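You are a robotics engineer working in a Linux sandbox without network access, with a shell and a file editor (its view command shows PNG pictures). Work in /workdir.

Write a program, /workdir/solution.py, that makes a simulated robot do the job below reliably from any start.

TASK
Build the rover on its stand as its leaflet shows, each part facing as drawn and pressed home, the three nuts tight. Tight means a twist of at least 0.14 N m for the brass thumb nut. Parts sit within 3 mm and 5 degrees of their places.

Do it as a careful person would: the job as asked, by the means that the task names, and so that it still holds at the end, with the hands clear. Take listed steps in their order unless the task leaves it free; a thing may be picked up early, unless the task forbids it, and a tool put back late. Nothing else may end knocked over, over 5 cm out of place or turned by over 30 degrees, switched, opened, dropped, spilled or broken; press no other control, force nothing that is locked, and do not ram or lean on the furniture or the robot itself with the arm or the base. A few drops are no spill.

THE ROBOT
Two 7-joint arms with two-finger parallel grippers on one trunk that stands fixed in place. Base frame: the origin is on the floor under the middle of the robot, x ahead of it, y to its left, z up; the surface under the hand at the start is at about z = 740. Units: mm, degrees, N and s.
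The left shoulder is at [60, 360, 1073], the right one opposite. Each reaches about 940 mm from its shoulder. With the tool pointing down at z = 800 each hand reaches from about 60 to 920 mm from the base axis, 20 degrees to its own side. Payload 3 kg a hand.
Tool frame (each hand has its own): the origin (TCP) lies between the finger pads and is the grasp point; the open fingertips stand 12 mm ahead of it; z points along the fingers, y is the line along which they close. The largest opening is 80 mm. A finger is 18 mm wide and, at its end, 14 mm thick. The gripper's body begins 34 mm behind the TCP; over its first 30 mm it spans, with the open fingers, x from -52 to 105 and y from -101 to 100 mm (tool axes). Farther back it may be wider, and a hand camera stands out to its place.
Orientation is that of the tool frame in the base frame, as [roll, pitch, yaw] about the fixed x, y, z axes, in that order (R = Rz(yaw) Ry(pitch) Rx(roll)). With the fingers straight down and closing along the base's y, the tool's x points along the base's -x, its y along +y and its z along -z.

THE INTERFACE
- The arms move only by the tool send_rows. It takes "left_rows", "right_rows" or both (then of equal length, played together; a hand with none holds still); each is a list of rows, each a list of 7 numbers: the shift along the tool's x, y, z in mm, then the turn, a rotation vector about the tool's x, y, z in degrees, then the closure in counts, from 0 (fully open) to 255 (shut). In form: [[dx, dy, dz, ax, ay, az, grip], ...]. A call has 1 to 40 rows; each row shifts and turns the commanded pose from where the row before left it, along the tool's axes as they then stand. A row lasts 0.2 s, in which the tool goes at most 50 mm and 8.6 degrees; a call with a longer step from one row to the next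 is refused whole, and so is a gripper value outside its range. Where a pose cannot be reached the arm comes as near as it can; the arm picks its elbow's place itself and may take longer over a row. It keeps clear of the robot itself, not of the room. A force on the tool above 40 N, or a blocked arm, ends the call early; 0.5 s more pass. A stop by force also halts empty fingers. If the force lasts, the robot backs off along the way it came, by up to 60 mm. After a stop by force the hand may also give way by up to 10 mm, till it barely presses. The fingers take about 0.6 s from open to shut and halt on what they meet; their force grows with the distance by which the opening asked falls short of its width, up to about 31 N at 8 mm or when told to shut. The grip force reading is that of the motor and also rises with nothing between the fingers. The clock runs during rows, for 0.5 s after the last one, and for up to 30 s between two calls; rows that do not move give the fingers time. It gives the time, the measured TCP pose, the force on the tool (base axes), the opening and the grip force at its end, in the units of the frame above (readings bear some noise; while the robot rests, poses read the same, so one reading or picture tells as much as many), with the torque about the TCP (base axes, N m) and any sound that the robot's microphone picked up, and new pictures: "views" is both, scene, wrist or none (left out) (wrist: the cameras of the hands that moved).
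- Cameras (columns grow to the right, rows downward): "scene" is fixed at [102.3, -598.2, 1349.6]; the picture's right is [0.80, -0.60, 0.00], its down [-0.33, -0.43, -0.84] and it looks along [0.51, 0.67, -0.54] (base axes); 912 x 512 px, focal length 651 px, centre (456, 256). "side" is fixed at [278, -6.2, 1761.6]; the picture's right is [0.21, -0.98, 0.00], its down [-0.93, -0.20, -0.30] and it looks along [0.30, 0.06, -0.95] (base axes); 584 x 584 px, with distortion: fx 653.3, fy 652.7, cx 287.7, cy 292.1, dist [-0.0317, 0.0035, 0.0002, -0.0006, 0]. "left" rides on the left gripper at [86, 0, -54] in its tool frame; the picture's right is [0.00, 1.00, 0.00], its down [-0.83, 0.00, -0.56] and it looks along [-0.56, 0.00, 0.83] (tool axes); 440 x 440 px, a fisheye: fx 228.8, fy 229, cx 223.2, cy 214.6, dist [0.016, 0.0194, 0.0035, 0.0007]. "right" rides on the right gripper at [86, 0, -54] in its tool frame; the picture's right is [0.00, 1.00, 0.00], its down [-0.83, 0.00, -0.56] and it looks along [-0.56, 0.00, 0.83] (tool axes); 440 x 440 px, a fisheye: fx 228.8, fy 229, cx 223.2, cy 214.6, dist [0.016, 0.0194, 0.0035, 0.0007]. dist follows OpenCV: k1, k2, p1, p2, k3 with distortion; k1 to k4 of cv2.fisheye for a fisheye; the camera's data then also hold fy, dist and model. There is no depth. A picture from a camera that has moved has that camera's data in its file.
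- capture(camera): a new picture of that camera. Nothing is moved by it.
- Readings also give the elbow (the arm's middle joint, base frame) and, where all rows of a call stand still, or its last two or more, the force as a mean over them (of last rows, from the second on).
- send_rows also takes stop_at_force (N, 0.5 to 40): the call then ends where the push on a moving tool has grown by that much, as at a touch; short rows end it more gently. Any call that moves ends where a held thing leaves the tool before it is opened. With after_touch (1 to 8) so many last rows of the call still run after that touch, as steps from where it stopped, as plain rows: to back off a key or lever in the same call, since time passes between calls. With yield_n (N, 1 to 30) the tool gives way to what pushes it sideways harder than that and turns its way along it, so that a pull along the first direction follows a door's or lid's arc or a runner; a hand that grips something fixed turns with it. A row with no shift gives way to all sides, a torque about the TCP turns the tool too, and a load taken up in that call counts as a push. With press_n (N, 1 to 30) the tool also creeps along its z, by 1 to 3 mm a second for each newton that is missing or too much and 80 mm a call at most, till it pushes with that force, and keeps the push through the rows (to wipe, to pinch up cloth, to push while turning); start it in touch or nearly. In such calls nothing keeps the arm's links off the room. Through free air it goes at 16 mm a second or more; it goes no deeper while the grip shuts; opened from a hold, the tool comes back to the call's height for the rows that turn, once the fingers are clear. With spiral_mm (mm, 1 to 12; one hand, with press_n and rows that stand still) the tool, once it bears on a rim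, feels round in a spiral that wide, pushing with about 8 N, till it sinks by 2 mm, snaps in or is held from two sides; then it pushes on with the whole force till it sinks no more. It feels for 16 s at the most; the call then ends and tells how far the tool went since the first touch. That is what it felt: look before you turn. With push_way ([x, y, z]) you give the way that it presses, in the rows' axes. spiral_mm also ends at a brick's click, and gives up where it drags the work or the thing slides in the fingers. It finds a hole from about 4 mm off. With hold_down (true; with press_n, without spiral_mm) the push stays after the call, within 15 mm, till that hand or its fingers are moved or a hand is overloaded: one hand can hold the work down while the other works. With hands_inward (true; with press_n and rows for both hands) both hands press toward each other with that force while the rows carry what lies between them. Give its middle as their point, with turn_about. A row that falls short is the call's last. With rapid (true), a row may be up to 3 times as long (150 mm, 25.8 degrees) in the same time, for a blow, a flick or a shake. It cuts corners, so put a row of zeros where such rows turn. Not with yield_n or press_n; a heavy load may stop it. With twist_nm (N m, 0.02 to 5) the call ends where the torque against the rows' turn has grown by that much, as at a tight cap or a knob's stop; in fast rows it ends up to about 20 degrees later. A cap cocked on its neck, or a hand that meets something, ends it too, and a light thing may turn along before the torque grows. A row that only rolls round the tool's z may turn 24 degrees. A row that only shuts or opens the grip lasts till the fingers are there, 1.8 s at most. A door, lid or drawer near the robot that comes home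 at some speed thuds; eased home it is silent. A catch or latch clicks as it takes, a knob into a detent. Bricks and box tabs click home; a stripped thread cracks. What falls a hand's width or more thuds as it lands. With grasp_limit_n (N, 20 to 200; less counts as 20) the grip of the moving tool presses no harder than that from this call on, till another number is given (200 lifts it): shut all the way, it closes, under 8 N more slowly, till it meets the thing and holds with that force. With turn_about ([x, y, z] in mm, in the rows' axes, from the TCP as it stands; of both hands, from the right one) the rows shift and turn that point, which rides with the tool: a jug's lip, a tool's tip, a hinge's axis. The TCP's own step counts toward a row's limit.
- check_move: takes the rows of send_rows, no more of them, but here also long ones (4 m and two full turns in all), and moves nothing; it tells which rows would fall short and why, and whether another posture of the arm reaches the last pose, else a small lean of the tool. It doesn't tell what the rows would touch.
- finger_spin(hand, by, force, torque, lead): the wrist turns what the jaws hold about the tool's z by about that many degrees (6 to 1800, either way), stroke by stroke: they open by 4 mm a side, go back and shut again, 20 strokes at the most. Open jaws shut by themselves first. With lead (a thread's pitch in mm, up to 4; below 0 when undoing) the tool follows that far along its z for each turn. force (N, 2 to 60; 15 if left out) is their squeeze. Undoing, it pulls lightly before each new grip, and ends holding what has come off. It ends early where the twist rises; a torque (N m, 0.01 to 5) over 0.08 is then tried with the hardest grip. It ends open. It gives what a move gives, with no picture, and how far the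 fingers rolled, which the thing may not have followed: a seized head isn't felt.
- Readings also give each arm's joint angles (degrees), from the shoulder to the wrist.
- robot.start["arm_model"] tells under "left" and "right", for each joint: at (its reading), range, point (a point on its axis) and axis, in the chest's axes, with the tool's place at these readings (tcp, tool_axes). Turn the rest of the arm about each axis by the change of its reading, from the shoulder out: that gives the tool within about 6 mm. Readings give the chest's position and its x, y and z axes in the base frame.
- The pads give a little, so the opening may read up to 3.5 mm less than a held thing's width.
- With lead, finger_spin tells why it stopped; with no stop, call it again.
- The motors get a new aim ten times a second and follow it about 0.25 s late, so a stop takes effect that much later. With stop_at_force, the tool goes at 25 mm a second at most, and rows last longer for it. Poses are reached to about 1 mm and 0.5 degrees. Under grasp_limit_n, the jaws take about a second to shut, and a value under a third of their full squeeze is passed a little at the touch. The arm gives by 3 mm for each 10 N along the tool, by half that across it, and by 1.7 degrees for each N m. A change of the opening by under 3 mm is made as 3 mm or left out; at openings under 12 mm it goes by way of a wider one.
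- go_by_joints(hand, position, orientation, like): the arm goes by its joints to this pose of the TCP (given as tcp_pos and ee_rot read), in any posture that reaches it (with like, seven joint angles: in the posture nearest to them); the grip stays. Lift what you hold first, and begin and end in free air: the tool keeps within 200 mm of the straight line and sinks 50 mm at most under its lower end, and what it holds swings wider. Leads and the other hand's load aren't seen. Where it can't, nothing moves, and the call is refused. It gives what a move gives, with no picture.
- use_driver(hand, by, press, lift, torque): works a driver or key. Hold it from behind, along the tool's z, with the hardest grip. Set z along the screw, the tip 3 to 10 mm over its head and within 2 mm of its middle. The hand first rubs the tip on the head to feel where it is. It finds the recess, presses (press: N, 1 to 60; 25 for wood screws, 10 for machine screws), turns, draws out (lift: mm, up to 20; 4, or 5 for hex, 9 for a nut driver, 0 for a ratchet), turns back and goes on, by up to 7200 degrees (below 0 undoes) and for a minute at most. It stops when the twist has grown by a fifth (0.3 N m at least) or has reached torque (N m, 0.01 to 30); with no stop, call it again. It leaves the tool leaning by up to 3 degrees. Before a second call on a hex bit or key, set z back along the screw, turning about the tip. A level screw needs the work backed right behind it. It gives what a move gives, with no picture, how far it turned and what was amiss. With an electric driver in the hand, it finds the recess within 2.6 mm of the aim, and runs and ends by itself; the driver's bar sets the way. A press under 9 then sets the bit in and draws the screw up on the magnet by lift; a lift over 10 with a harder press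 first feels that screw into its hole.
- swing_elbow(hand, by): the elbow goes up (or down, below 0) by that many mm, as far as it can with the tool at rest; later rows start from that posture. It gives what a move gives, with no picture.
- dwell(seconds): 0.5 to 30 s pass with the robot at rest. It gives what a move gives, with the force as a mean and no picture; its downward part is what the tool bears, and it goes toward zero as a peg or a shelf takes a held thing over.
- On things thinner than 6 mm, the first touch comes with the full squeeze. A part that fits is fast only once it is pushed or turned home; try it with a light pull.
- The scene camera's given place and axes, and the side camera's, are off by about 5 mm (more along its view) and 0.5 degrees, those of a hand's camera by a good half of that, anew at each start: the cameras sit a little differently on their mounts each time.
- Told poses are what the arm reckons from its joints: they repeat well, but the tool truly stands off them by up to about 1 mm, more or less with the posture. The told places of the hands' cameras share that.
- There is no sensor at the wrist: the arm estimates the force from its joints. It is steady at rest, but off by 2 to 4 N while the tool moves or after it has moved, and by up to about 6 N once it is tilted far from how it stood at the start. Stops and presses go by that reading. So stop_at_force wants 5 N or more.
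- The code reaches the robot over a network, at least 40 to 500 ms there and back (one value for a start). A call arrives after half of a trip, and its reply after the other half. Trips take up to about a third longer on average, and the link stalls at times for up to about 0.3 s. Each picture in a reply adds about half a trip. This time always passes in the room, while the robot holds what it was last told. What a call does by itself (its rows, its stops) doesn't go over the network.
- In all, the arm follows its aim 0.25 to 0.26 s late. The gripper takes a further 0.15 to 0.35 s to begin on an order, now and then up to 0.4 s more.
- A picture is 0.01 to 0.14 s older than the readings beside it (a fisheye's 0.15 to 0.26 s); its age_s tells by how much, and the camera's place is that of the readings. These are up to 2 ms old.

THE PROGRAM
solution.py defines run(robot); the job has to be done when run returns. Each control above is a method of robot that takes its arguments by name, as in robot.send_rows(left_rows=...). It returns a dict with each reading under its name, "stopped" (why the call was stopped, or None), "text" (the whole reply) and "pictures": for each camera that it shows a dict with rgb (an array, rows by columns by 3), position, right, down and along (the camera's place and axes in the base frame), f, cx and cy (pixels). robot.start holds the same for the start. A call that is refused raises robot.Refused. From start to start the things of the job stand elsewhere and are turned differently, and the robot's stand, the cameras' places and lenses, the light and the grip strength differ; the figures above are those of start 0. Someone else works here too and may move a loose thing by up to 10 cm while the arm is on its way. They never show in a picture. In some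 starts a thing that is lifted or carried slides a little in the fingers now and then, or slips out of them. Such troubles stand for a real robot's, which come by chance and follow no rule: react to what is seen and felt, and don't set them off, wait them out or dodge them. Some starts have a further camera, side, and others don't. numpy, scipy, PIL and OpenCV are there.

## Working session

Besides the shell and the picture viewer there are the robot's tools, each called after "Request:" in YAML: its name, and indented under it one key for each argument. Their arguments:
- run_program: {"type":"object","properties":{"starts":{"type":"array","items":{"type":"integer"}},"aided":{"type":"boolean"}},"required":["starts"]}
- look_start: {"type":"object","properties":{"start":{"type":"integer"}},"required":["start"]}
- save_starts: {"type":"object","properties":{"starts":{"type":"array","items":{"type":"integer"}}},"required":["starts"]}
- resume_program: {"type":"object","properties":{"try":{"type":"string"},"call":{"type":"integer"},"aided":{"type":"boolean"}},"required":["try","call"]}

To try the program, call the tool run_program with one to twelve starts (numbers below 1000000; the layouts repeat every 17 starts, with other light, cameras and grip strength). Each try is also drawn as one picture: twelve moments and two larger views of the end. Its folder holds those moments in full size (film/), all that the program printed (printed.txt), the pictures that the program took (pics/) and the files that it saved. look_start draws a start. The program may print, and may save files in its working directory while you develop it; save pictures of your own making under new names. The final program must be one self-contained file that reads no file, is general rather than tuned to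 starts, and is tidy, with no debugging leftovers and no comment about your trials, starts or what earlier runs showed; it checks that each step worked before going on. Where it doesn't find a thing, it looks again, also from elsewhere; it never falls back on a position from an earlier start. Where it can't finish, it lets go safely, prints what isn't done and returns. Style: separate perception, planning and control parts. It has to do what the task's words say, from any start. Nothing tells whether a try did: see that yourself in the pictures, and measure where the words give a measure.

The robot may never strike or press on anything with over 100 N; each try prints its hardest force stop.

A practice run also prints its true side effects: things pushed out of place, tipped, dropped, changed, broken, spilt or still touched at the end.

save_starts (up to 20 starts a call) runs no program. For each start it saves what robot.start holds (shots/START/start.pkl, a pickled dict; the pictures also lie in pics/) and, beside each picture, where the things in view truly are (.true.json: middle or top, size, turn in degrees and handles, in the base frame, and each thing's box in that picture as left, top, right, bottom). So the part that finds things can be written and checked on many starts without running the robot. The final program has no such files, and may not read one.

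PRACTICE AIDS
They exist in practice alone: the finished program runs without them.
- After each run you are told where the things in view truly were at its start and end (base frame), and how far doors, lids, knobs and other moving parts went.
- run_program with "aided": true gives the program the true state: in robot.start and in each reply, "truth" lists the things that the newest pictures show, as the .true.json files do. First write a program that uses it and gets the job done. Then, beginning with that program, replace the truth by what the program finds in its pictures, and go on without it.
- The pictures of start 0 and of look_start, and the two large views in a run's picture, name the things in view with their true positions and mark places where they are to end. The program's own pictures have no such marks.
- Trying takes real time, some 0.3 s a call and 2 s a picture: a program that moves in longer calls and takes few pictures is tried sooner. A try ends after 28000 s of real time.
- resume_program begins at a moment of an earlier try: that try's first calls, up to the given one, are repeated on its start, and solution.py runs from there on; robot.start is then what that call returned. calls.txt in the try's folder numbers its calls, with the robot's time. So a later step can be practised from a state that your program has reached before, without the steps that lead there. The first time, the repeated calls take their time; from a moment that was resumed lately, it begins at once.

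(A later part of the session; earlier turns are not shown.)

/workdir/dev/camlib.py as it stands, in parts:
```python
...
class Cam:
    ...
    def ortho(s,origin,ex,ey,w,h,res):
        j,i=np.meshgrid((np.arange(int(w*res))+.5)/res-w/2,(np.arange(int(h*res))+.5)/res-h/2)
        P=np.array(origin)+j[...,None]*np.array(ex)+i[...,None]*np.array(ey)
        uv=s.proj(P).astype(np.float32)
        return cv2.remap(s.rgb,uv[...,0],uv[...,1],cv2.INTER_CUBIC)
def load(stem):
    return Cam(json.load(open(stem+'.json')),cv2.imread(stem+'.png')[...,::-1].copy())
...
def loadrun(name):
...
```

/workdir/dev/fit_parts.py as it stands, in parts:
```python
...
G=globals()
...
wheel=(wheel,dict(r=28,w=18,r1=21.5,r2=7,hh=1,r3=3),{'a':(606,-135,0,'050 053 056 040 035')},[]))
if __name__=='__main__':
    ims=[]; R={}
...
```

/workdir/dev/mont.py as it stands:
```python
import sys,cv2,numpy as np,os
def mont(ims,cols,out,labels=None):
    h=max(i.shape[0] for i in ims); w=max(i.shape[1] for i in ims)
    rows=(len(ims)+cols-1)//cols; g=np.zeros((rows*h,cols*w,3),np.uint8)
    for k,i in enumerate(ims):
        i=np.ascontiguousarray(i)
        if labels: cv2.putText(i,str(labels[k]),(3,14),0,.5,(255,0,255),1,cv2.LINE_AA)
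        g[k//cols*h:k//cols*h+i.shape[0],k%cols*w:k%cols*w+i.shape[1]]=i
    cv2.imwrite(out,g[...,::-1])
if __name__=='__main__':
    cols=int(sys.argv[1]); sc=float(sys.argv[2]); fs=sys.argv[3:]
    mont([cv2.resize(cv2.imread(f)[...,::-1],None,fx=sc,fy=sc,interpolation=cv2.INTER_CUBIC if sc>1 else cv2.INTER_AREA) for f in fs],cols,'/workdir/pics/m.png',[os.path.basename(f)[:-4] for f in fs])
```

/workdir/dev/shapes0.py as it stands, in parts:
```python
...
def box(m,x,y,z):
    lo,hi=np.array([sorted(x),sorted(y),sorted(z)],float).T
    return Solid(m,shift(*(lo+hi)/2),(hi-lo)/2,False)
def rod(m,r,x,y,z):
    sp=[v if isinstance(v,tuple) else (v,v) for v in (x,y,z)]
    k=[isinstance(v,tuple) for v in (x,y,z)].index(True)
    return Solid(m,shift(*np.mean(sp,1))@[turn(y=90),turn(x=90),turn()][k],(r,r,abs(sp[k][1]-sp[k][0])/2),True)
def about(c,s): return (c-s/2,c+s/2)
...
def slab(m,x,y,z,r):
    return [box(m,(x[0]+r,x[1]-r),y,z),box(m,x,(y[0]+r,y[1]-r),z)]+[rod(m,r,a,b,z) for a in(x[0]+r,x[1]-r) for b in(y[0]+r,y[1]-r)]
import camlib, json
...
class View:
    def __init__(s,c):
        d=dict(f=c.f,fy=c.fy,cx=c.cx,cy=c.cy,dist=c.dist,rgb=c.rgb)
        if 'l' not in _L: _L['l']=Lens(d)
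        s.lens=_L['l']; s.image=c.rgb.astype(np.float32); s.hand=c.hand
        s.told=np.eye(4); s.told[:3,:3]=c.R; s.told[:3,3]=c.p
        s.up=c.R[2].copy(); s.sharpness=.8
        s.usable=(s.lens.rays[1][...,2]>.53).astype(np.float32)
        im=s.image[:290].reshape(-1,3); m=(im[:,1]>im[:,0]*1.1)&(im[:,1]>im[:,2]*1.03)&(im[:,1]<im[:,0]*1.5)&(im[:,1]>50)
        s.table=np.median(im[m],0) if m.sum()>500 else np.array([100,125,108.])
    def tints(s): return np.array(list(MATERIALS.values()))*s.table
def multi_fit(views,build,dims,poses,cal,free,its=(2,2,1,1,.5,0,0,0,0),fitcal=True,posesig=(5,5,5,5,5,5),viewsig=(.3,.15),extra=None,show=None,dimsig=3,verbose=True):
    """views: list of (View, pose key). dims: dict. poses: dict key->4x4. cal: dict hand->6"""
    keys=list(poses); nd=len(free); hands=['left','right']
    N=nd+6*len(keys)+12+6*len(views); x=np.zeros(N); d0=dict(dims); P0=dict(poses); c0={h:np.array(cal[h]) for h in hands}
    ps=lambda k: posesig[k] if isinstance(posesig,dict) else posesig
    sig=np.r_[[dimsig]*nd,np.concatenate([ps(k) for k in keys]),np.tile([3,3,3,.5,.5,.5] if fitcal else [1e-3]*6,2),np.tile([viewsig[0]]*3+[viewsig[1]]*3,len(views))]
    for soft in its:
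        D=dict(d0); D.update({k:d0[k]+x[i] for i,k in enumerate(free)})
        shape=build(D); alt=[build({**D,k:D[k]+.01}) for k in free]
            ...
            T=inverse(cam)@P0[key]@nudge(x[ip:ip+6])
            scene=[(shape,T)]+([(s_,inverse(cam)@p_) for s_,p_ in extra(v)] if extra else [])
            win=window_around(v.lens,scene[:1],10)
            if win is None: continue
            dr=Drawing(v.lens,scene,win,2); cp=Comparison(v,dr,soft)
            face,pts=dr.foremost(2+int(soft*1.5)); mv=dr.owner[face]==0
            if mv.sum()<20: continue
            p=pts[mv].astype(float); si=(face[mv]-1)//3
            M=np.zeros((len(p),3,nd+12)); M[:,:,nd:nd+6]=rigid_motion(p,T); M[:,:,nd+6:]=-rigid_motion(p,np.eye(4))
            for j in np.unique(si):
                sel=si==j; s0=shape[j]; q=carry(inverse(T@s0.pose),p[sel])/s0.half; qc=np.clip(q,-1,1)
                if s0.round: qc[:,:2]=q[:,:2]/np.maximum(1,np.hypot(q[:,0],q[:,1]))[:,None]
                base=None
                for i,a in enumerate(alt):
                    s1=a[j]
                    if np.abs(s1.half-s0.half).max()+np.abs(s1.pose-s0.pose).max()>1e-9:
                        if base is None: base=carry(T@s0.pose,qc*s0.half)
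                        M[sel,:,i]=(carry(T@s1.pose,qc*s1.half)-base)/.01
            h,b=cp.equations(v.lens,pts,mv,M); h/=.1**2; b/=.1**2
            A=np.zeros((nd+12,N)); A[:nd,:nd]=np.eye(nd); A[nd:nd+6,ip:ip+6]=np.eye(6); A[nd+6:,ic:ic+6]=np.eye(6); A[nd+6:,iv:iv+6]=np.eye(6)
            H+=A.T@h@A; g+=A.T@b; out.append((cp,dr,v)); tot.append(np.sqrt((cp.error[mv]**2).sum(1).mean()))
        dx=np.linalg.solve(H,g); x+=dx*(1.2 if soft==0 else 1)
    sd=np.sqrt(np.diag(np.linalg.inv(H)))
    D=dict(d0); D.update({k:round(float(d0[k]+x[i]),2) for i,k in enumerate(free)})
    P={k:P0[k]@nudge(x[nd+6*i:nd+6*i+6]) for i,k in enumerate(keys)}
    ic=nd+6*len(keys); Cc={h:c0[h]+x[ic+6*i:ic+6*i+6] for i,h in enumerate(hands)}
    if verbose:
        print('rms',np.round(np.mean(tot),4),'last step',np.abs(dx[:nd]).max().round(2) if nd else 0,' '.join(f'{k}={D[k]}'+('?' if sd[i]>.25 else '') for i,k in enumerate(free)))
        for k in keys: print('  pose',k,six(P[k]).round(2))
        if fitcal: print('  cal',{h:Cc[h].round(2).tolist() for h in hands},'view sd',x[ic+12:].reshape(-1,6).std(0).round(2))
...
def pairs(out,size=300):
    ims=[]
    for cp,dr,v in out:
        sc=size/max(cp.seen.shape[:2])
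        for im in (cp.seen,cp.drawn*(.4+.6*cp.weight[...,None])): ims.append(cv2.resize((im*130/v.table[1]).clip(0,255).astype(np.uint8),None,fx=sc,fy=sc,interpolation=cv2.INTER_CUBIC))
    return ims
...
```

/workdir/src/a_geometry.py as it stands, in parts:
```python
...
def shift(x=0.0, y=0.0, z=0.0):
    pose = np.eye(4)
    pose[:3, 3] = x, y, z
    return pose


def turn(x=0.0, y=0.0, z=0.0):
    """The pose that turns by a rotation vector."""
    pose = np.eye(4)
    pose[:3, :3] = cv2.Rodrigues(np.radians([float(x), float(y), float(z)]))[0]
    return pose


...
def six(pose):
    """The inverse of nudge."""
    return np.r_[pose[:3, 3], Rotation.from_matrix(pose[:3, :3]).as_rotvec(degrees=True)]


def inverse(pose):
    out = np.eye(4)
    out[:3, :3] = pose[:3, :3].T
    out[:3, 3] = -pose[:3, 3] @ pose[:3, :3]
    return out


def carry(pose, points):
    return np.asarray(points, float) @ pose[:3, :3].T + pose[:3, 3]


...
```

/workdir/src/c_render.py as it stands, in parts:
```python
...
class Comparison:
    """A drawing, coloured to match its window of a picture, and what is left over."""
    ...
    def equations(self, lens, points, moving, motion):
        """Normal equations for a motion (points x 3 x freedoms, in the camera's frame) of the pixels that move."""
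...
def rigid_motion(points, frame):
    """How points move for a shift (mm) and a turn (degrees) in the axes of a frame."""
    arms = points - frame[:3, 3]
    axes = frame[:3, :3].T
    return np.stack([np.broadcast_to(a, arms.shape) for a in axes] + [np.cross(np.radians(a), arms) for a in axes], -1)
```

View /workdir/pics/m.png

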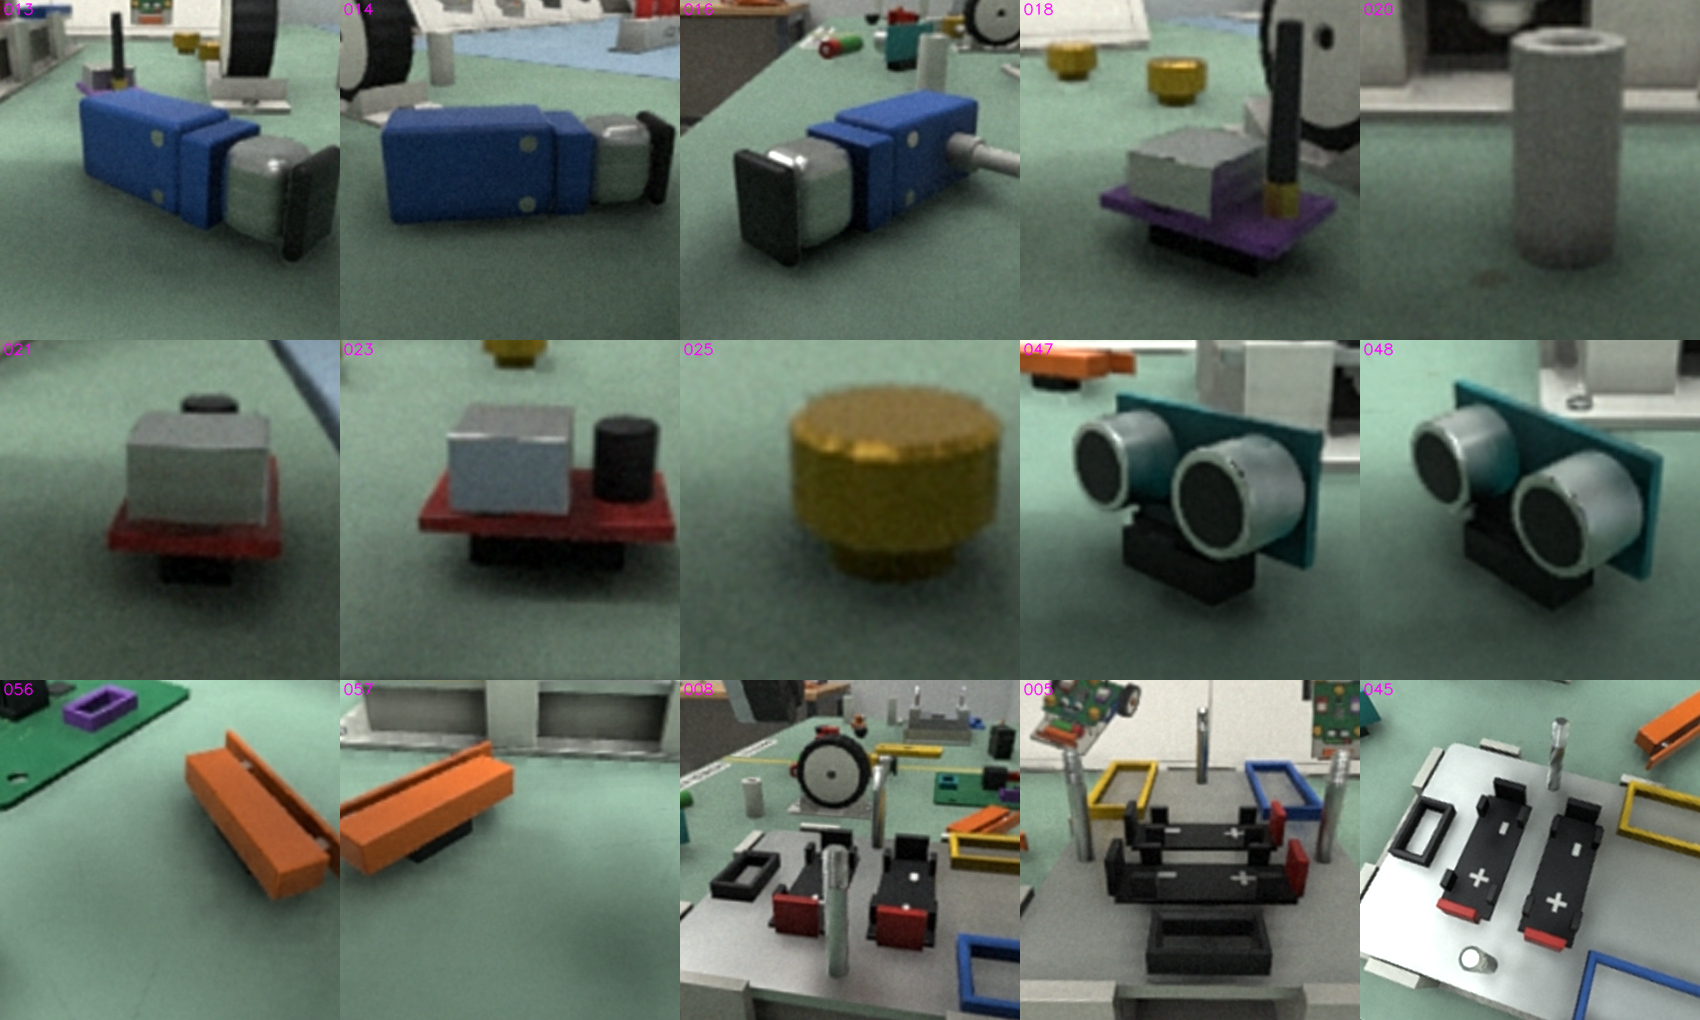

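```bash
cd /workdir/dev; python3 - <<'E'
import re
s=open('shapes0.py').read()
s=s.replace("return [box(m,(x[0]+r,x[1]-r),y,z),box(m,x,(y[0]+r,y[1]-r),z)]+[rod(m,r,a,b,z) for a in(x[0]+r,x[1]-r) for b in(y[0]+r,y[1]-r)]","return [box(m,x,y,z)]+[rod('vague',r/2,a,b,(z[0],z[1]+.1)) for a in(x[0]+1,x[1]-1) for b in(y[0]+1,y[1]-1)]")
s=s.replace("s.sharpness=.8","s.sharpness=SHARP[0]").replace("_L={}","_L={}; SHARP=[.6]").replace("(1.2 if soft==0 else 1)","(1.5 if soft==0 else 1.2)")
open('shapes0.py','w').write(s)
E
cat > fit2.py <<'E'
from shapes0 import *
import pickle,fit_chassis as fc
C=camlib.loadrun('006_')
D,P,cal=pickle.load(open('chassis.pkl','rb'))
ks='002 003 005 006 008 009 011 037 039 040 042 043 045'.split()
V=[(View(C[k]),'c') for k in ks]
for i in range(2): D,P,cal,out=multi_fit(V,fc.build,D,P,cal,[k for k in D if k!='ax'],its=(1,.5,0,0,0,0,0,0,0)[2*i:],posesig=(5,5,5,.2,.2,2),viewsig=(.2,.08))
pickle.dump((D,P,cal),open('chassis2.pkl','wb'))
for sh in (.3,.45,.6,.75,.9):
    e=[]
    for cp,dr,v in out:
        v.sharpness=sh; c=Comparison(v,dr,0); e.append((np.abs(c.error).sum(2)*c.weight*(1-c.empty)).sum()/(c.weight*(1-c.empty)).sum())
    print(sh,np.mean(e[:7]).round(4),np.mean(e[7:]).round(4))
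E
python3 fit2.py
```

```text
rms 0.079 last step 0.17 px0=-79.35 px1=77.24 py=50.39 fx=44.58 fy=37.48 flx=63.3 fly=19.09 fw=3.4 fh=5.12 sx=-66.77 slx=10.55 sly=22.5 sw=2.51 sh=6.19 c1=-38.13 c2=-6.64 cw=20.36 cl=51.84 ch=2.04 ey=26.87 et=3.19 ew=13.48 eh=12.51 ky=17.22 kl=6.45 kx=8.6 kt=3.3 kh=9.0 my=11.74 ay=40.41 bx=58.5 sr=2.72 st=35.9 tz=2.57 tfx=-80.32 tfy=31.38 tfl=23.7 tt=4.52 tsy=53.04 ts1=-53.16 ts2=15.67 tsl=19.81 trx=82.48 trl=39.31 bx0=-96.71 bx1=95.34 by=54.84 bz=-24.65
  pose c [ 6.794e+02  3.008e+01  7.691e+02 -7.000e-02 -3.000e-02  1.200e-01]
  cal {'left': [-1.41, -2.3, 3.29, -0.15, -0.18, -0.04], 'right': [4.48, -3.54, 3.36, -0.01, 0.22, -0.09]} view sd [0.25 0.32 0.3  0.05 0.07 0.05]
rms 0.0782 last step 0.1 px0=-79.12 px1=75.39 py=49.75 fx=43.77 fy=37.01 flx=62.49 fly=18.85 fw=3.36 fh=5.05 sx=-66.16 slx=10.41 sly=22.21 sw=2.48 sh=6.1 c1=-37.91 c2=-6.81 cw=20.11 cl=51.22 ch=2.0 ey=26.54 et=3.15 ew=13.28 eh=12.34 ky=17.02 kl=6.44 kx=8.7 kt=2.83 kh=8.91 my=11.58 ay=39.84 bx=57.37 sr=2.64 st=36.22 tz=2.55 tfx=-79.5 tfy=31.05 tfl=23.44 tt=4.43 tsy=52.37 ts1=-52.72 ts2=15.26 tsl=19.55 trx=81.2 trl=38.8 bx0=-95.77 bx1=93.22 by=54.16 bz=-24.21
  pose c [ 6.7962e+02  3.0060e+01  7.6845e+02 -7.0000e-02 -4.0000e-02  9.0000e-02]
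  cal {'left': [-1.38, -3.03, 5.36, -0.15, -0.19, -0.02], 'right': [4.43, -4.23, 5.42, -0.01, 0.2, -0.07]} view sd [0.26 0.49 0.4  0.05 0.06 0.04]
0.3 0.0968 0.0865
0.45 0.0926 0.0828
0.6 0.0883 0.0791
0.75 0.0866 0.0779
0.9 0.0863 0.0781
```

```bash
cd /workdir/dev; python3 - <<'E'
s=open('shapes0.py').read()
s=s.replace("                base=None\n","                base=carry(T@s0.pose,qc*s0.half); p[sel]=base\n")
s=s.replace("M=np.zeros((len(p),3,nd+12)); M[:,:,nd:nd+6]=rigid_motion(p,T); M[:,:,nd+6:]=-rigid_motion(p,np.eye(4))","M=np.zeros((len(p),3,nd+12))")
s=s.replace("            h,b=cp.equations(v.lens,pts,mv,M); h/=.1**2; b/=.1**2","            M[:,:,nd:nd+6]=rigid_motion(p,T); M[:,:,nd+6:]=-rigid_motion(p,np.eye(4)); pts[mv]=p\n            h,b=cp.equations(v.lens,pts,mv,M); h/=datasig**2; b/=datasig**2")
s=s.replace("dimsig=3,","dimsig=3,datasig=.25,").replace("SHARP=[.6]","SHARP=[.75]")
open('shapes0.py','w').write(s)
E
sed -i '/^for sh/,$d' fit2.py; sed -i 's/viewsig=(.2,.08)/viewsig=(.12,.05),datasig=.5/' fit2.py; python3 fit2.py
```

```text
rms 0.077 last step 0.11 px0=-80.62 px1=79.73 py=51.52 fx=45.97 fy=38.26 flx=64.61 fly=19.5 fw=3.47 fh=5.21 sx=-67.73 slx=10.77 sly=22.97 sw=2.59 sh=6.29 c1=-38.47 c2=-6.31 cw=20.8 cl=52.99 ch=2.11 ey=27.46 et=3.25 ew=13.78 eh=12.77 ky=17.6 kl=6.63 kx=8.85 kt=3.21 kh=9.2 my=11.98 ay=41.27 bx=60.11 sr=2.74 st=36.89 tz=2.64 tfx=-81.55 tfy=32.12 tfl=24.29 tt=4.61 tsy=54.15 ts1=-53.81 ts2=16.45 tsl=20.24 trx=84.62? trl=40.17? bx0=-98.32 bx1=100.12? by=56.01 bz=-25.06
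  pose c [ 6.7894e+02  3.0110e+01  7.7019e+02 -4.0000e-02 -9.0000e-02  1.4000e-01]
  cal {'left': [-1.55, -1.16, -0.15, -0.17, -0.14, -0.04], 'right': [4.48, -2.37, -0.15, -0.01, 0.26, -0.12]} view sd [0.11 0.08 0.11 0.03 0.04 0.02]
rms 0.0762 last step 0.09 px0=-81.3 px1=79.53 py=51.43 fx=45.86 fy=38.21 flx=64.51 fly=19.47 fw=3.47 fh=5.19 sx=-67.66 slx=10.75 sly=22.92 sw=2.59 sh=6.27 c1=-38.47 c2=-6.34 cw=20.78 cl=52.91 ch=2.08 ey=27.42 et=3.24 ew=13.73 eh=12.75 ky=17.59 kl=6.69 kx=9.0 kt=2.88 kh=9.21 my=11.96 ay=41.18 bx=59.92 sr=2.65 st=37.53 tz=2.64 tfx=-81.44 tfy=32.13 tfl=24.34 tt=4.58 tsy=54.07 ts1=-53.76 ts2=16.4 tsl=20.2 trx=84.44? trl=40.06? bx0=-98.26 bx1=100.24? by=55.95 bz=-24.9
  pose c [ 6.7897e+02  3.0110e+01  7.7009e+02 -3.0000e-02 -9.0000e-02  1.2000e-01]
  cal {'left': [-1.52, -1.28, 0.12, -0.18, -0.16, -0.02], 'right': [4.5, -2.47, 0.11, -0.01, 0.25, -0.1]} view sd [0.11 0.07 0.11 0.03 0.04 0.02]
```

```bash
cd /workdir/dev; cat > fit3.py <<'E'
from shapes0 import *
import pickle,sys,fit_chassis as fc
sys.x=1
import fit_parts as fp
C=camlib.loadrun('006_'); C4=camlib.loadrun('004_')
D,P,cal=pickle.load(open('chassis2.pkl','rb'))
D.update(px0=-80,px1=80,py=51,fx=44,fy=38,sx=-69,c1=-40,c2=-8,ax=-24,ay=41,bx=58,tfx=-82.6,trx=82.6,tsy=53.8,ts1=-55,ts2=15,bx0=-99,bx1=99)
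P['c']=P['c']@shift(1.8)
V=[(View(C[k]),'c') for k in '002 003 005 006 008 009 011 037 039 040 042 043 045'.split()]
D,P,cal,out=multi_fit(V,fc.build,D,P,cal,[k for k in D if k not in 'fx fy c1 c2 ax ay bx'.split()],its=(.5,0,0,0,0,0,0,0),posesig=(5,5,5,.2,.2,2),viewsig=(.12,.05),datasig=.5)
pickle.dump((D,P,cal),open('chassis3.pkl','wb'))
J=fp.J
new=dict(battery={'a':(475,159,-27,'4:102 4:104 4:094 047 048 051')},motor={'a':(493,-108,48,'013 014 016 028 031 4:035')},bumper={'a':(705,167,146,'054 056 057 059 4:135 4:133')},
sleeve={'a':(525,17,0,'020 4:075 4:078 018 049')},nut={'a':(491,-251,0,'025 4:071 4:073')},radio={'a':(574,-77,205,'018 030 031 4:045 4:048')},driver={'a':(757,-258,-6,'021 023 033 4:066')},
sensor={'a':(518,91,-46,'047 048 049 4:092 4:099')},deck={'a':(739,272,-1,'060 061 063 064 065 4:126')},wheel={'a':(606,-135,0,'034 027 4:050 4:056 4:040')})
J['motor'][1].update(x1=-8,x2=-15.5,x3=-29.5,h2=20.5,w3=16,h3=18)
J['deck'][1].update(ax=-42,ay=41,bx=40,hx=0,tx=-40.5,mx=16,cx=24,fh=8.5,ml=22.5,mw=10.5,fw=3)
J['bumper'][1].update(bw=16,y=20,x0=-15,x1=-12.5,z0=7.5,z1=16,z2=7,z3=17)
ims=[]
for n in (sys.argv[1:] or J):
    b,d,_,fixed=J[n]; inst=new[n]; print('==',n)
    V=[(View(C4[k[2:]] if ':' in k else C[k]),key) for key,v in inst.items() for k in v[3].split()]
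    Ps={key:shift(v[0],v[1],771 if n=='wheel' else 740)@turn(z=v[2]) for key,v in inst.items()}
    kw=dict(fitcal=False,viewsig=(.3,.08),datasig=.12)
    d,Ps,_,out=multi_fit(V,b,d,Ps,cal,[],its=(4,4,3,3,2,2,1,1) if n=='bumper' else (2,1,1),posesig=(5,5,.01,.01,.01,10),verbose=False,**kw)
    d,Ps,_,out=multi_fit(V,b,d,Ps,cal,[k for k in d if k not in fixed],its=(.5,.5,0,0,0,0,0,0,0,0,0,0),posesig=(5,5,.5,.01,.01,10),dimsig=1,**kw)
    ims+=pairs(out[:2],200)
mont(ims,8,'../pics/m.png')
E
python3 fit3.py
```

```text
rms 0.076 last step 0.06 px0=-80.79 px1=79.26 py=51.22 flx=64.26 fly=19.38 fw=3.44 fh=5.19 sx=-69.05 slx=10.69 sly=22.82 sw=2.58 sh=6.21 cw=20.69 cl=52.66 ch=2.07 ey=27.29 et=3.23 ew=13.67 eh=12.7 ky=17.52 kl=6.66 kx=8.97 kt=2.86 kh=9.16 my=11.91 sr=2.64 st=37.43 tz=2.63 tfx=-82.79 tfy=31.91 tfl=24.03 tt=4.59 tsy=53.82 ts1=-55.21 ts2=14.64 tsl=20.12 trx=82.18 trl=40.07? bx0=-99.49 bx1=100.75? by=55.67 bz=-24.84
  pose c [ 6.8067e+02  3.0110e+01  7.6993e+02 -3.0000e-02 -7.0000e-02  1.3000e-01]
  cal {'left': [-1.52, -1.41, 0.83, -0.15, -0.15, -0.03], 'right': [4.47, -2.61, 0.82, 0.02, 0.25, -0.11]} view sd [0.11 0.08 0.12 0.03 0.04 0.02]
== battery
rms 0.0877 last step 0.01 r=6.79 y0=-23.78 ym=-10.81
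  pose a [474.95 158.77 740.18   0.    -0.   -26.29]
== motor
rms 0.1268 last step 0.17 x1=-4.63 w=18.44 h=21.33 x2=-13.71 w2=18.01 h2=18.62 x3=-25.52 w3=12.38 h3=15.97 x4=-31.15 w4=15.29 h4=20.15 r1=3.5 sx=20.2 l1=16.12 sz=12.63 r2=2.18 l2=27.36
  pose a [ 494.09 -109.    739.33    0.     -0.     48.02]
== bumper
rms 0.1793 last step 0.3 bw=7.44 bl=48.49 z0=8.91 z1=12.28 x0=-17.3 x1=-13.19 ll=69.01 z2=13.12 z3=15.23 px=-1.55 r=3.46 y=20.46
  pose a [ 7.0906e+02  1.5972e+02  7.4045e+02 -0.0000e+00  1.0000e-02  1.4560e+02]
== sleeve
rms 0.0609 last step 0.02 r=7.15 h=26.14 ri=3.16
  pose a [ 5.2640e+02  1.7080e+01  7.4125e+02 -0.0000e+00 -1.0000e-02  4.4600e+00]
== nut
rms 0.1129 last step 0.01 r=10.54 z0=5.28 h=14.72 ri=6.87
  pose a [ 491.28 -250.71  739.57   -0.     -0.      5.15]
== radio
rms 0.0892 last step 0.01 l=33.72 w=21.73 z0=7.39 z1=9.97 cx=-3.46 cl=16.61 cw=17.59 z2=18.07 r=2.13 ax=12.04 z3=39.03 px=0.15
  pose a [ 5.7508e+02 -7.7090e+01  7.4037e+02  1.0000e-02  0.0000e+00 -1.5508e+02]
== driver
rms 0.1006 last step 0.01 l=33.55 w=21.75 z0=7.36 z1=10.04 cx=-4.46 cl=15.0 cw=18.05 z2=20.17 r=4.32 ax=10.47 z3=20.14 px=0.1
  pose a [ 7.5783e+02 -2.5816e+02  7.4043e+02 -0.0000e+00 -1.0000e-02 -5.4300e+00]
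== sensor
rms 0.1135 last step 0.04 x0=4.43 l=43.38 z0=7.64 z1=27.97 px=1.43 pw=9.77 pl=22.27 ph=6.86 r=7.8 x1=-6.43 y=13.15 ze=18.32
  pose a [ 5.1786e+02  9.0850e+01  7.4044e+02 -1.0000e-02 -1.0000e-02 -4.5990e+01]
== deck
rms 0.0929 last step 0.58 x1=56.32 y1=50.2 t=2.21 mx=12.18 my=33.1 ml=22.07 mw=10.04 fw=3.27 fh=8.48 tx=-43.98 hx=-3.77 hl=19.68 hw=19.85 hh=20.17 cx=20.1 cw=11.88 r=3.22 ax=-42.58? ay=40.86? bx=41.8?
  pose a [ 7.3971e+02  2.7168e+02  7.4010e+02 -1.0000e-02 -3.0000e-02 -1.0300e+00]
== wheel
rms 0.0826 last step 0.14 r=27.42 w=17.04 r1=20.78 r2=7.0 hh=0.68 r3=1.45?
  pose a [ 6.0638e+02 -1.3551e+02  7.7098e+02  4.0000e-02 -0.0000e+00  5.0000e-01]
```

View /workdir/pics/m.png

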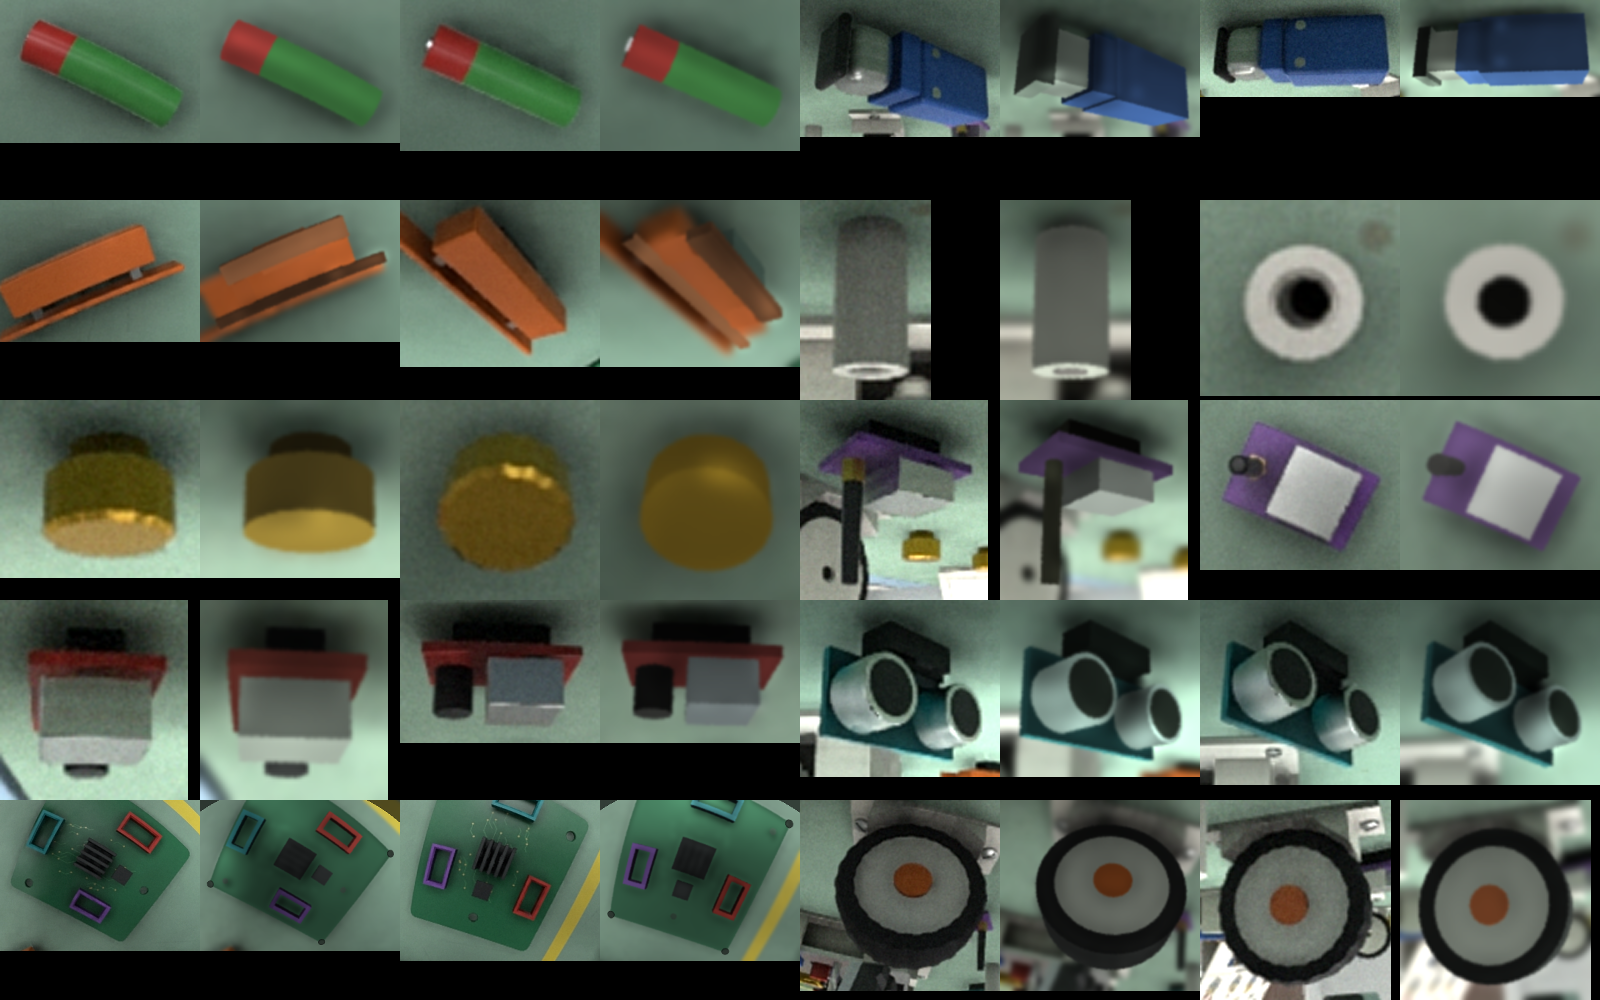

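```bash
cd /workdir/dev; cat > o1.py <<'E'
from shapes0 import *
import pickle
C=camlib.loadrun('006_'); D,P,cal=pickle.load(open('chassis3.pkl','rb'))
def cc(k):
    c=copy.copy(C[k]); x=cal[c.hand]; c.p=c.p+c.R@x[:3]; c.R=c.R@turn(*x[3:])[:3,:3]; return c
def grid(k,T,w,h,res,axes=(0,1)):
    im=cc(k).ortho(T[:3,3],T[:3,axes[0]],-T[:3,axes[1]],w,h,res); im=(im*1.25).clip(0,255).astype(np.uint8)
    for t in range(-60,61,5):
        u=int((w/2+t)*res); v=int((h/2-t)*res); L=8 if t%10 else 16
        cv2.line(im,(u,0),(u,L),(255,0,0)); cv2.line(im,(0,v),(L,v),(255,0,0))
        if t%10==0: cv2.putText(im,str(t),(u-10,28),0,.4,(255,0,0)); cv2.putText(im,str(t),(18,v+4),0,.4,(255,0,0))
    return im
if __name__=='__main__':
    T=shift(707,155,756)@turn(z=146)
    ims=[grid(k,T,60,90,6.6) for k in('054','056','057')]+[grid('059',T,60,90,6.6)]
    a=np.hstack(ims); b=np.hstack([grid('060',shift(739.7,271.7,742.3)@turn(z=-1.03),120,110,5.4),grid('028',shift(494,-109,761.5)@turn(z=48),80,110,5.4),grid('014',shift(494,-109,751)@turn(z=48)@shift(0,9.5),80,110,5.4,(0,2))])
    mont([a,b],1,'../pics/m.png')
E
python3 o1.py
```

```text
(no output)
```

View /workdir/pics/m.png

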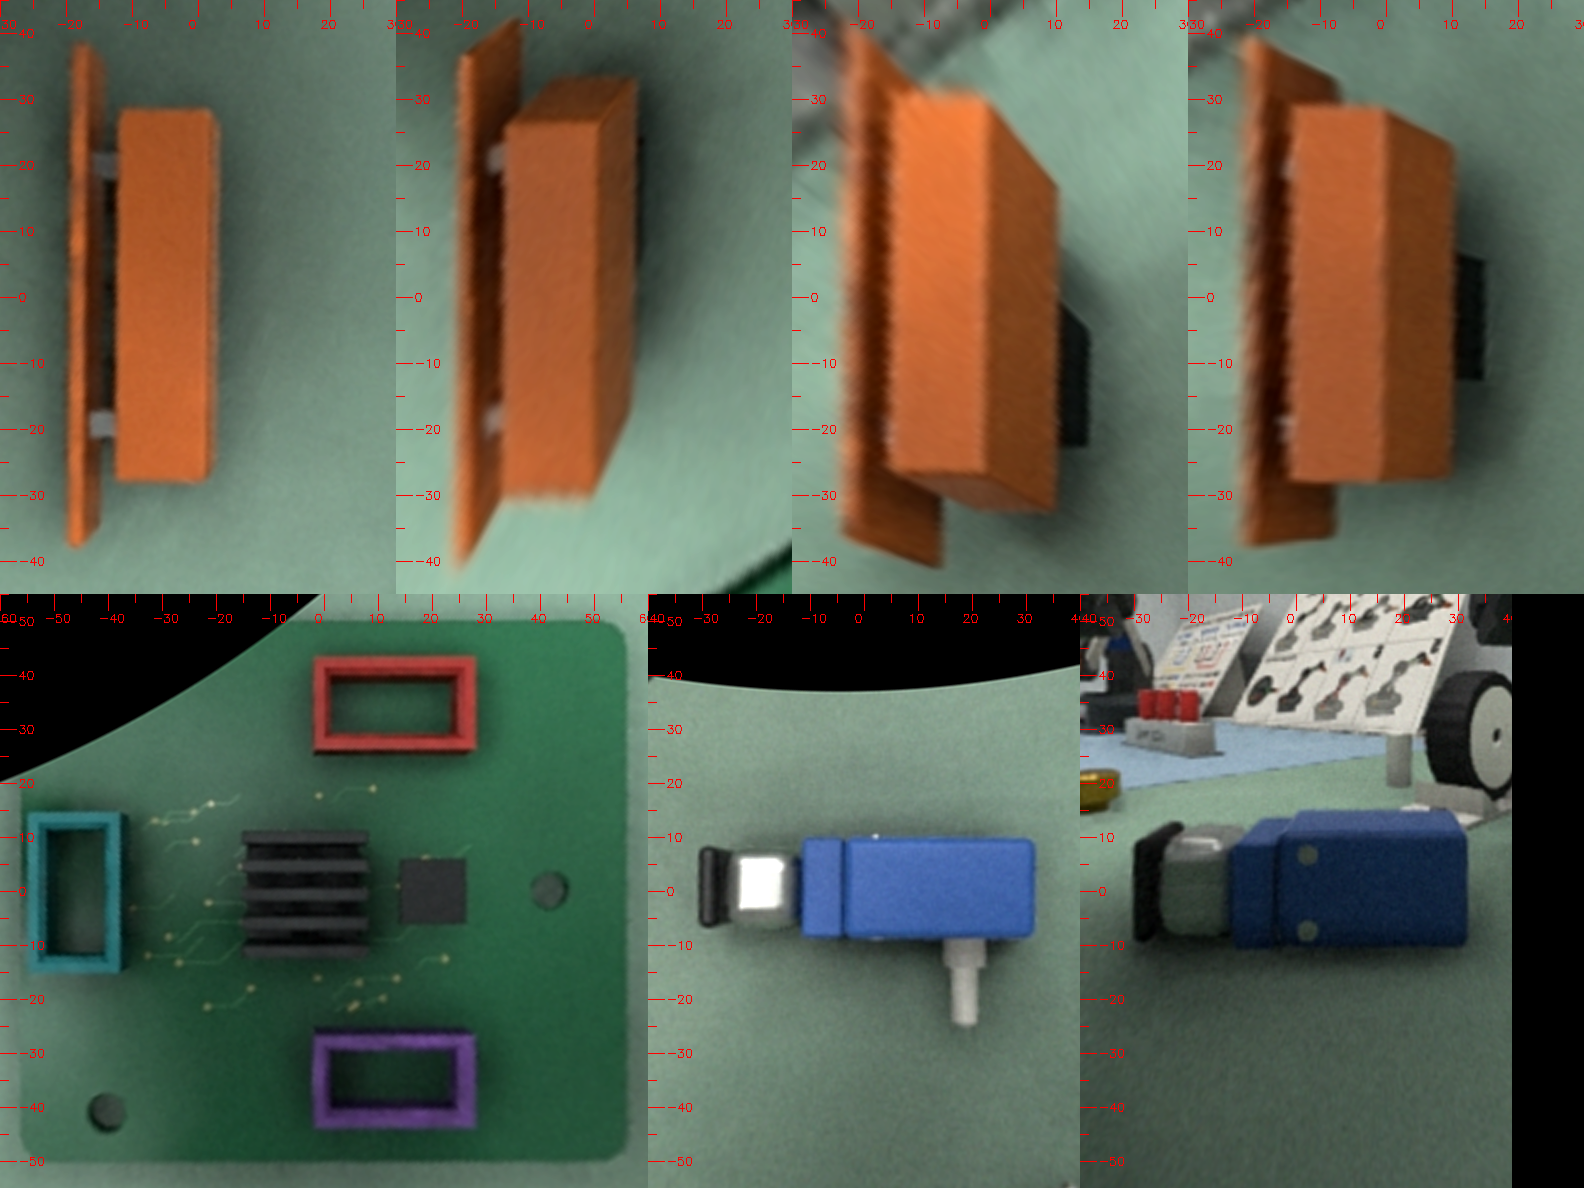

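```bash
cd /workdir/dev; cat > fit4.py <<'E'
from shapes0 import *
import pickle,sys
sys.x=1
import fit_parts as fp
C=camlib.loadrun('006_'); C4=camlib.loadrun('004_'); C5=camlib.loadrun('005_')
D,P,cal=pickle.load(open('chassis3.pkl','rb')); G=globals()
def motor(d,m='blue',s=-1):
    G.update(d); can=rod('steel',1,(x3,x2),0,11); can.half[:2]=h3/2,w3/2
    return [box(m,(x1,32),about(0,w),(0,h)),box(m,(x2,x1),about(0,w2),(0,h2)),can,box('black',(x4,x3),about(0,w4),about(11,h4)),rod('tab',r1,sx,(s*9,s*l1),sz),rod('tab',r2,sx,(s*l1,s*l2),sz)]
J=dict(bumper=(fp.bumper,dict(bw=14,bl=56,z0=7.5,z1=18,x0=-13.7,x1=-11.3,ll=76,z2=6,z3=18,px=0,r=2,y=20),(711.3,152,146,'054 056 057 059 4:135 4:133 4:131 4:138')),
motor=(motor,dict(x1=-4,w=19,h=22,x2=-12,w2=18.5,h2=20,x3=-28.5,w3=17,h3=19,x4=-32,w4=16,h4=20,r1=3.6,sx=20,l1=16,sz=12,r2=2.4,l2=28),(493.5,-108.5,48,'013 014 016 028 031 4:035 4:040')))
ims=[]
for n,(b,d,v) in J.items():
    V=[(View(C4[k[2:]] if ':' in k else C[k]),'a') for k in v[3].split()]
    Ps={'a':shift(v[0],v[1],740)@turn(z=v[2])}
    kw=dict(fitcal=False,viewsig=(.3,.08),datasig=.12)
    d,Ps,_,out=multi_fit(V,b,d,Ps,cal,list(d),its=(1,1,.5,.5,0,0,0,0,0,0,0,0,0,0),posesig=(5,5,.1,.01,.01,10),dimsig=1,**kw)
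    ims+=pairs(out[:4],200)
W={}
def fingers(d):
    G.update(d); S=[]
    for s in(-1,1):
        y=lambda a,b:(s*(Wd/2+a),s*(Wd/2+b))
        S+=[box('black',(px0,px1),y(p0,pt),(pz0,pz1)),box('finger',(gx0,gx1),y(pt,gt),(gz0,gz1))]
        sl=box('finger',(-10,10),(-sw,sw),(-10,10)); sl.pose=shift(0,s*(Wd/2+sy),sz)@turn(x=s*30); S.append(sl)
        S.append(box('finger',(-10.5,10.5),y(u0,u1),(-36,uz)))
    return S
d=dict(px0=-9,px1=9,p0=0,pt=8.5,pz0=-6,pz1=12,gx0=-9,gx1=9,gt=14,gz0=-6,gz1=12,sw=3.5,sy=16,sz=-13,u0=13,u1=25,uz=-22)
CAMT=np.eye(4); CAMT[:3,3]=86,0,-54; a=math.radians(34.2); CAMT[:3,:3]=np.array([[0,1,0],[-math.cos(a),0,-math.sin(a)],[-math.sin(a),0,math.cos(a)]]).T
for Wd,c in((80,C[ '028']),(80,C['054']),(40,C5['045']),(19.9,C5['048']),(0,C5['054'])):
    v=View(c); v.told=CAMT.copy()
    if c.hand=='right': v.told[:3,3]=85.3,-0.6,-54
    _,_,_,out=multi_fit([(v,'a')],fingers,d,{'a':np.eye(4)},cal,[],its=(2,2,1,1,.5,0,0,0,0),posesig=(2,2,2,.01,.01,.01),fitcal=False,viewsig=(.001,.001),datasig=.12)
    ims+=pairs(out,400)
mont([np.hstack([np.pad(i,((0,200-i.shape[0]),(0,200-i.shape[1]),(0,0))) for i in ims[k:k+8]]) for k in(0,8)]+[np.hstack([np.pad(i,((0,400-i.shape[0]),(0,400-i.shape[1]),(0,0)))[:200] for i in ims[k:k+4]]) for k in(16,20)],1,'../pics/m.png')
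import pickle
for s in range(5):
    st=pickle.load(open(f'../shots/{s}/start.pkl','rb'))
    for h in('left','right'):
        T=shift(*st[h+'_tcp_pos']); T[:3,:3]=Rotation.from_euler('xyz',st[h+'_ee_rot'],degrees=True).as_matrix(); p=st['pictures'][h]
        K=shift(*p['position']); K[:3,:3]=np.array([p['right'],p['down'],p['along']]).T; print(s,h,six(inverse(CAMT)@inverse(T)@K).round(2),(inverse(T)@K)[:3,3].round(2))
E
python3 fit4.py
```

```text
rms 0.0764 last step 0.03 bw=13.56 bl=55.58 z0=7.58 z1=17.05 x0=-13.89 x1=-11.41 ll=75.31 z2=8.47 z3=16.77 px=-1.09 r=2.35 y=20.2
  pose a [ 7.1149e+02  1.5202e+02  7.4010e+02 -0.0000e+00  1.0000e-02  1.4545e+02]
rms 0.1228 last step 0.1 x1=-3.15 w=18.43 h=20.8 x2=-12.92 w2=18.61 h2=19.21 x3=-25.14 w3=12.58 h3=19.32 x4=-31.04 w4=14.46 h4=19.58 r1=3.64 sx=20.22 l1=16.38 sz=12.19 r2=2.25 l2=27.46
  pose a [ 493.61 -109.07  739.99    0.     -0.     47.82]
rms 0.0803 last step 0 
  pose a [-0.01 -0.26  0.46  0.01  0.01 -0.  ]
rms 0.0858 last step 0 
  pose a [ 0.39 -0.05  0.59 -0.01  0.01  0.  ]
rms 0.0898 last step 0 
  pose a [ 0.71 -0.24  0.27 -0.    0.    0.  ]
rms 0.0862 last step 0 
  pose a [ 0.75 -0.31  0.22 -0.    0.    0.  ]
rms 0.0767 last step 0 
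  pose a [-4.27 -0.52  2.5  -0.   -0.    0.  ]
0 left [ 0.    0.11 -0.17 -0.    0.04 -0.05] [ 86.    0.  -54.2]
0 right [-0.6   0.58  0.39 -0.02  0.05 -0.06] [ 85.3  -0.6 -54. ]
1 left [-0.3  -0.41 -0.64 -0.09  0.1   0.03] [ 86.7  -0.3 -54.3]
1 right [-0.1  -0.58 -0.75 -0.05  0.18 -0.03] [ 86.9  -0.1 -54.3]
2 left [ 0.4  -0.24 -0.53 -0.02 -0.06  0.03] [ 86.5   0.4 -54.3]
2 right [ 0.5  -0.14 -0.33 -0.01 -0.05  0.03] [ 86.3   0.5 -54.2]
3 left [ 0.1   0.44 -0.12  0.02  0.01 -0.08] [ 85.71   0.1  -54.35]
3 right [-0.5   0.39 -0.04 -0.05  0.03 -0.08] [ 85.69  -0.5  -54.25]
4 left [-0.2  -0.38 -0.5   0.15 -0.   -0.05] [ 86.6  -0.2 -54.2]
4 right [ 0.4  -0.44 -0.6   0.18  0.01 -0.02] [ 86.71   0.4  -54.25]
```

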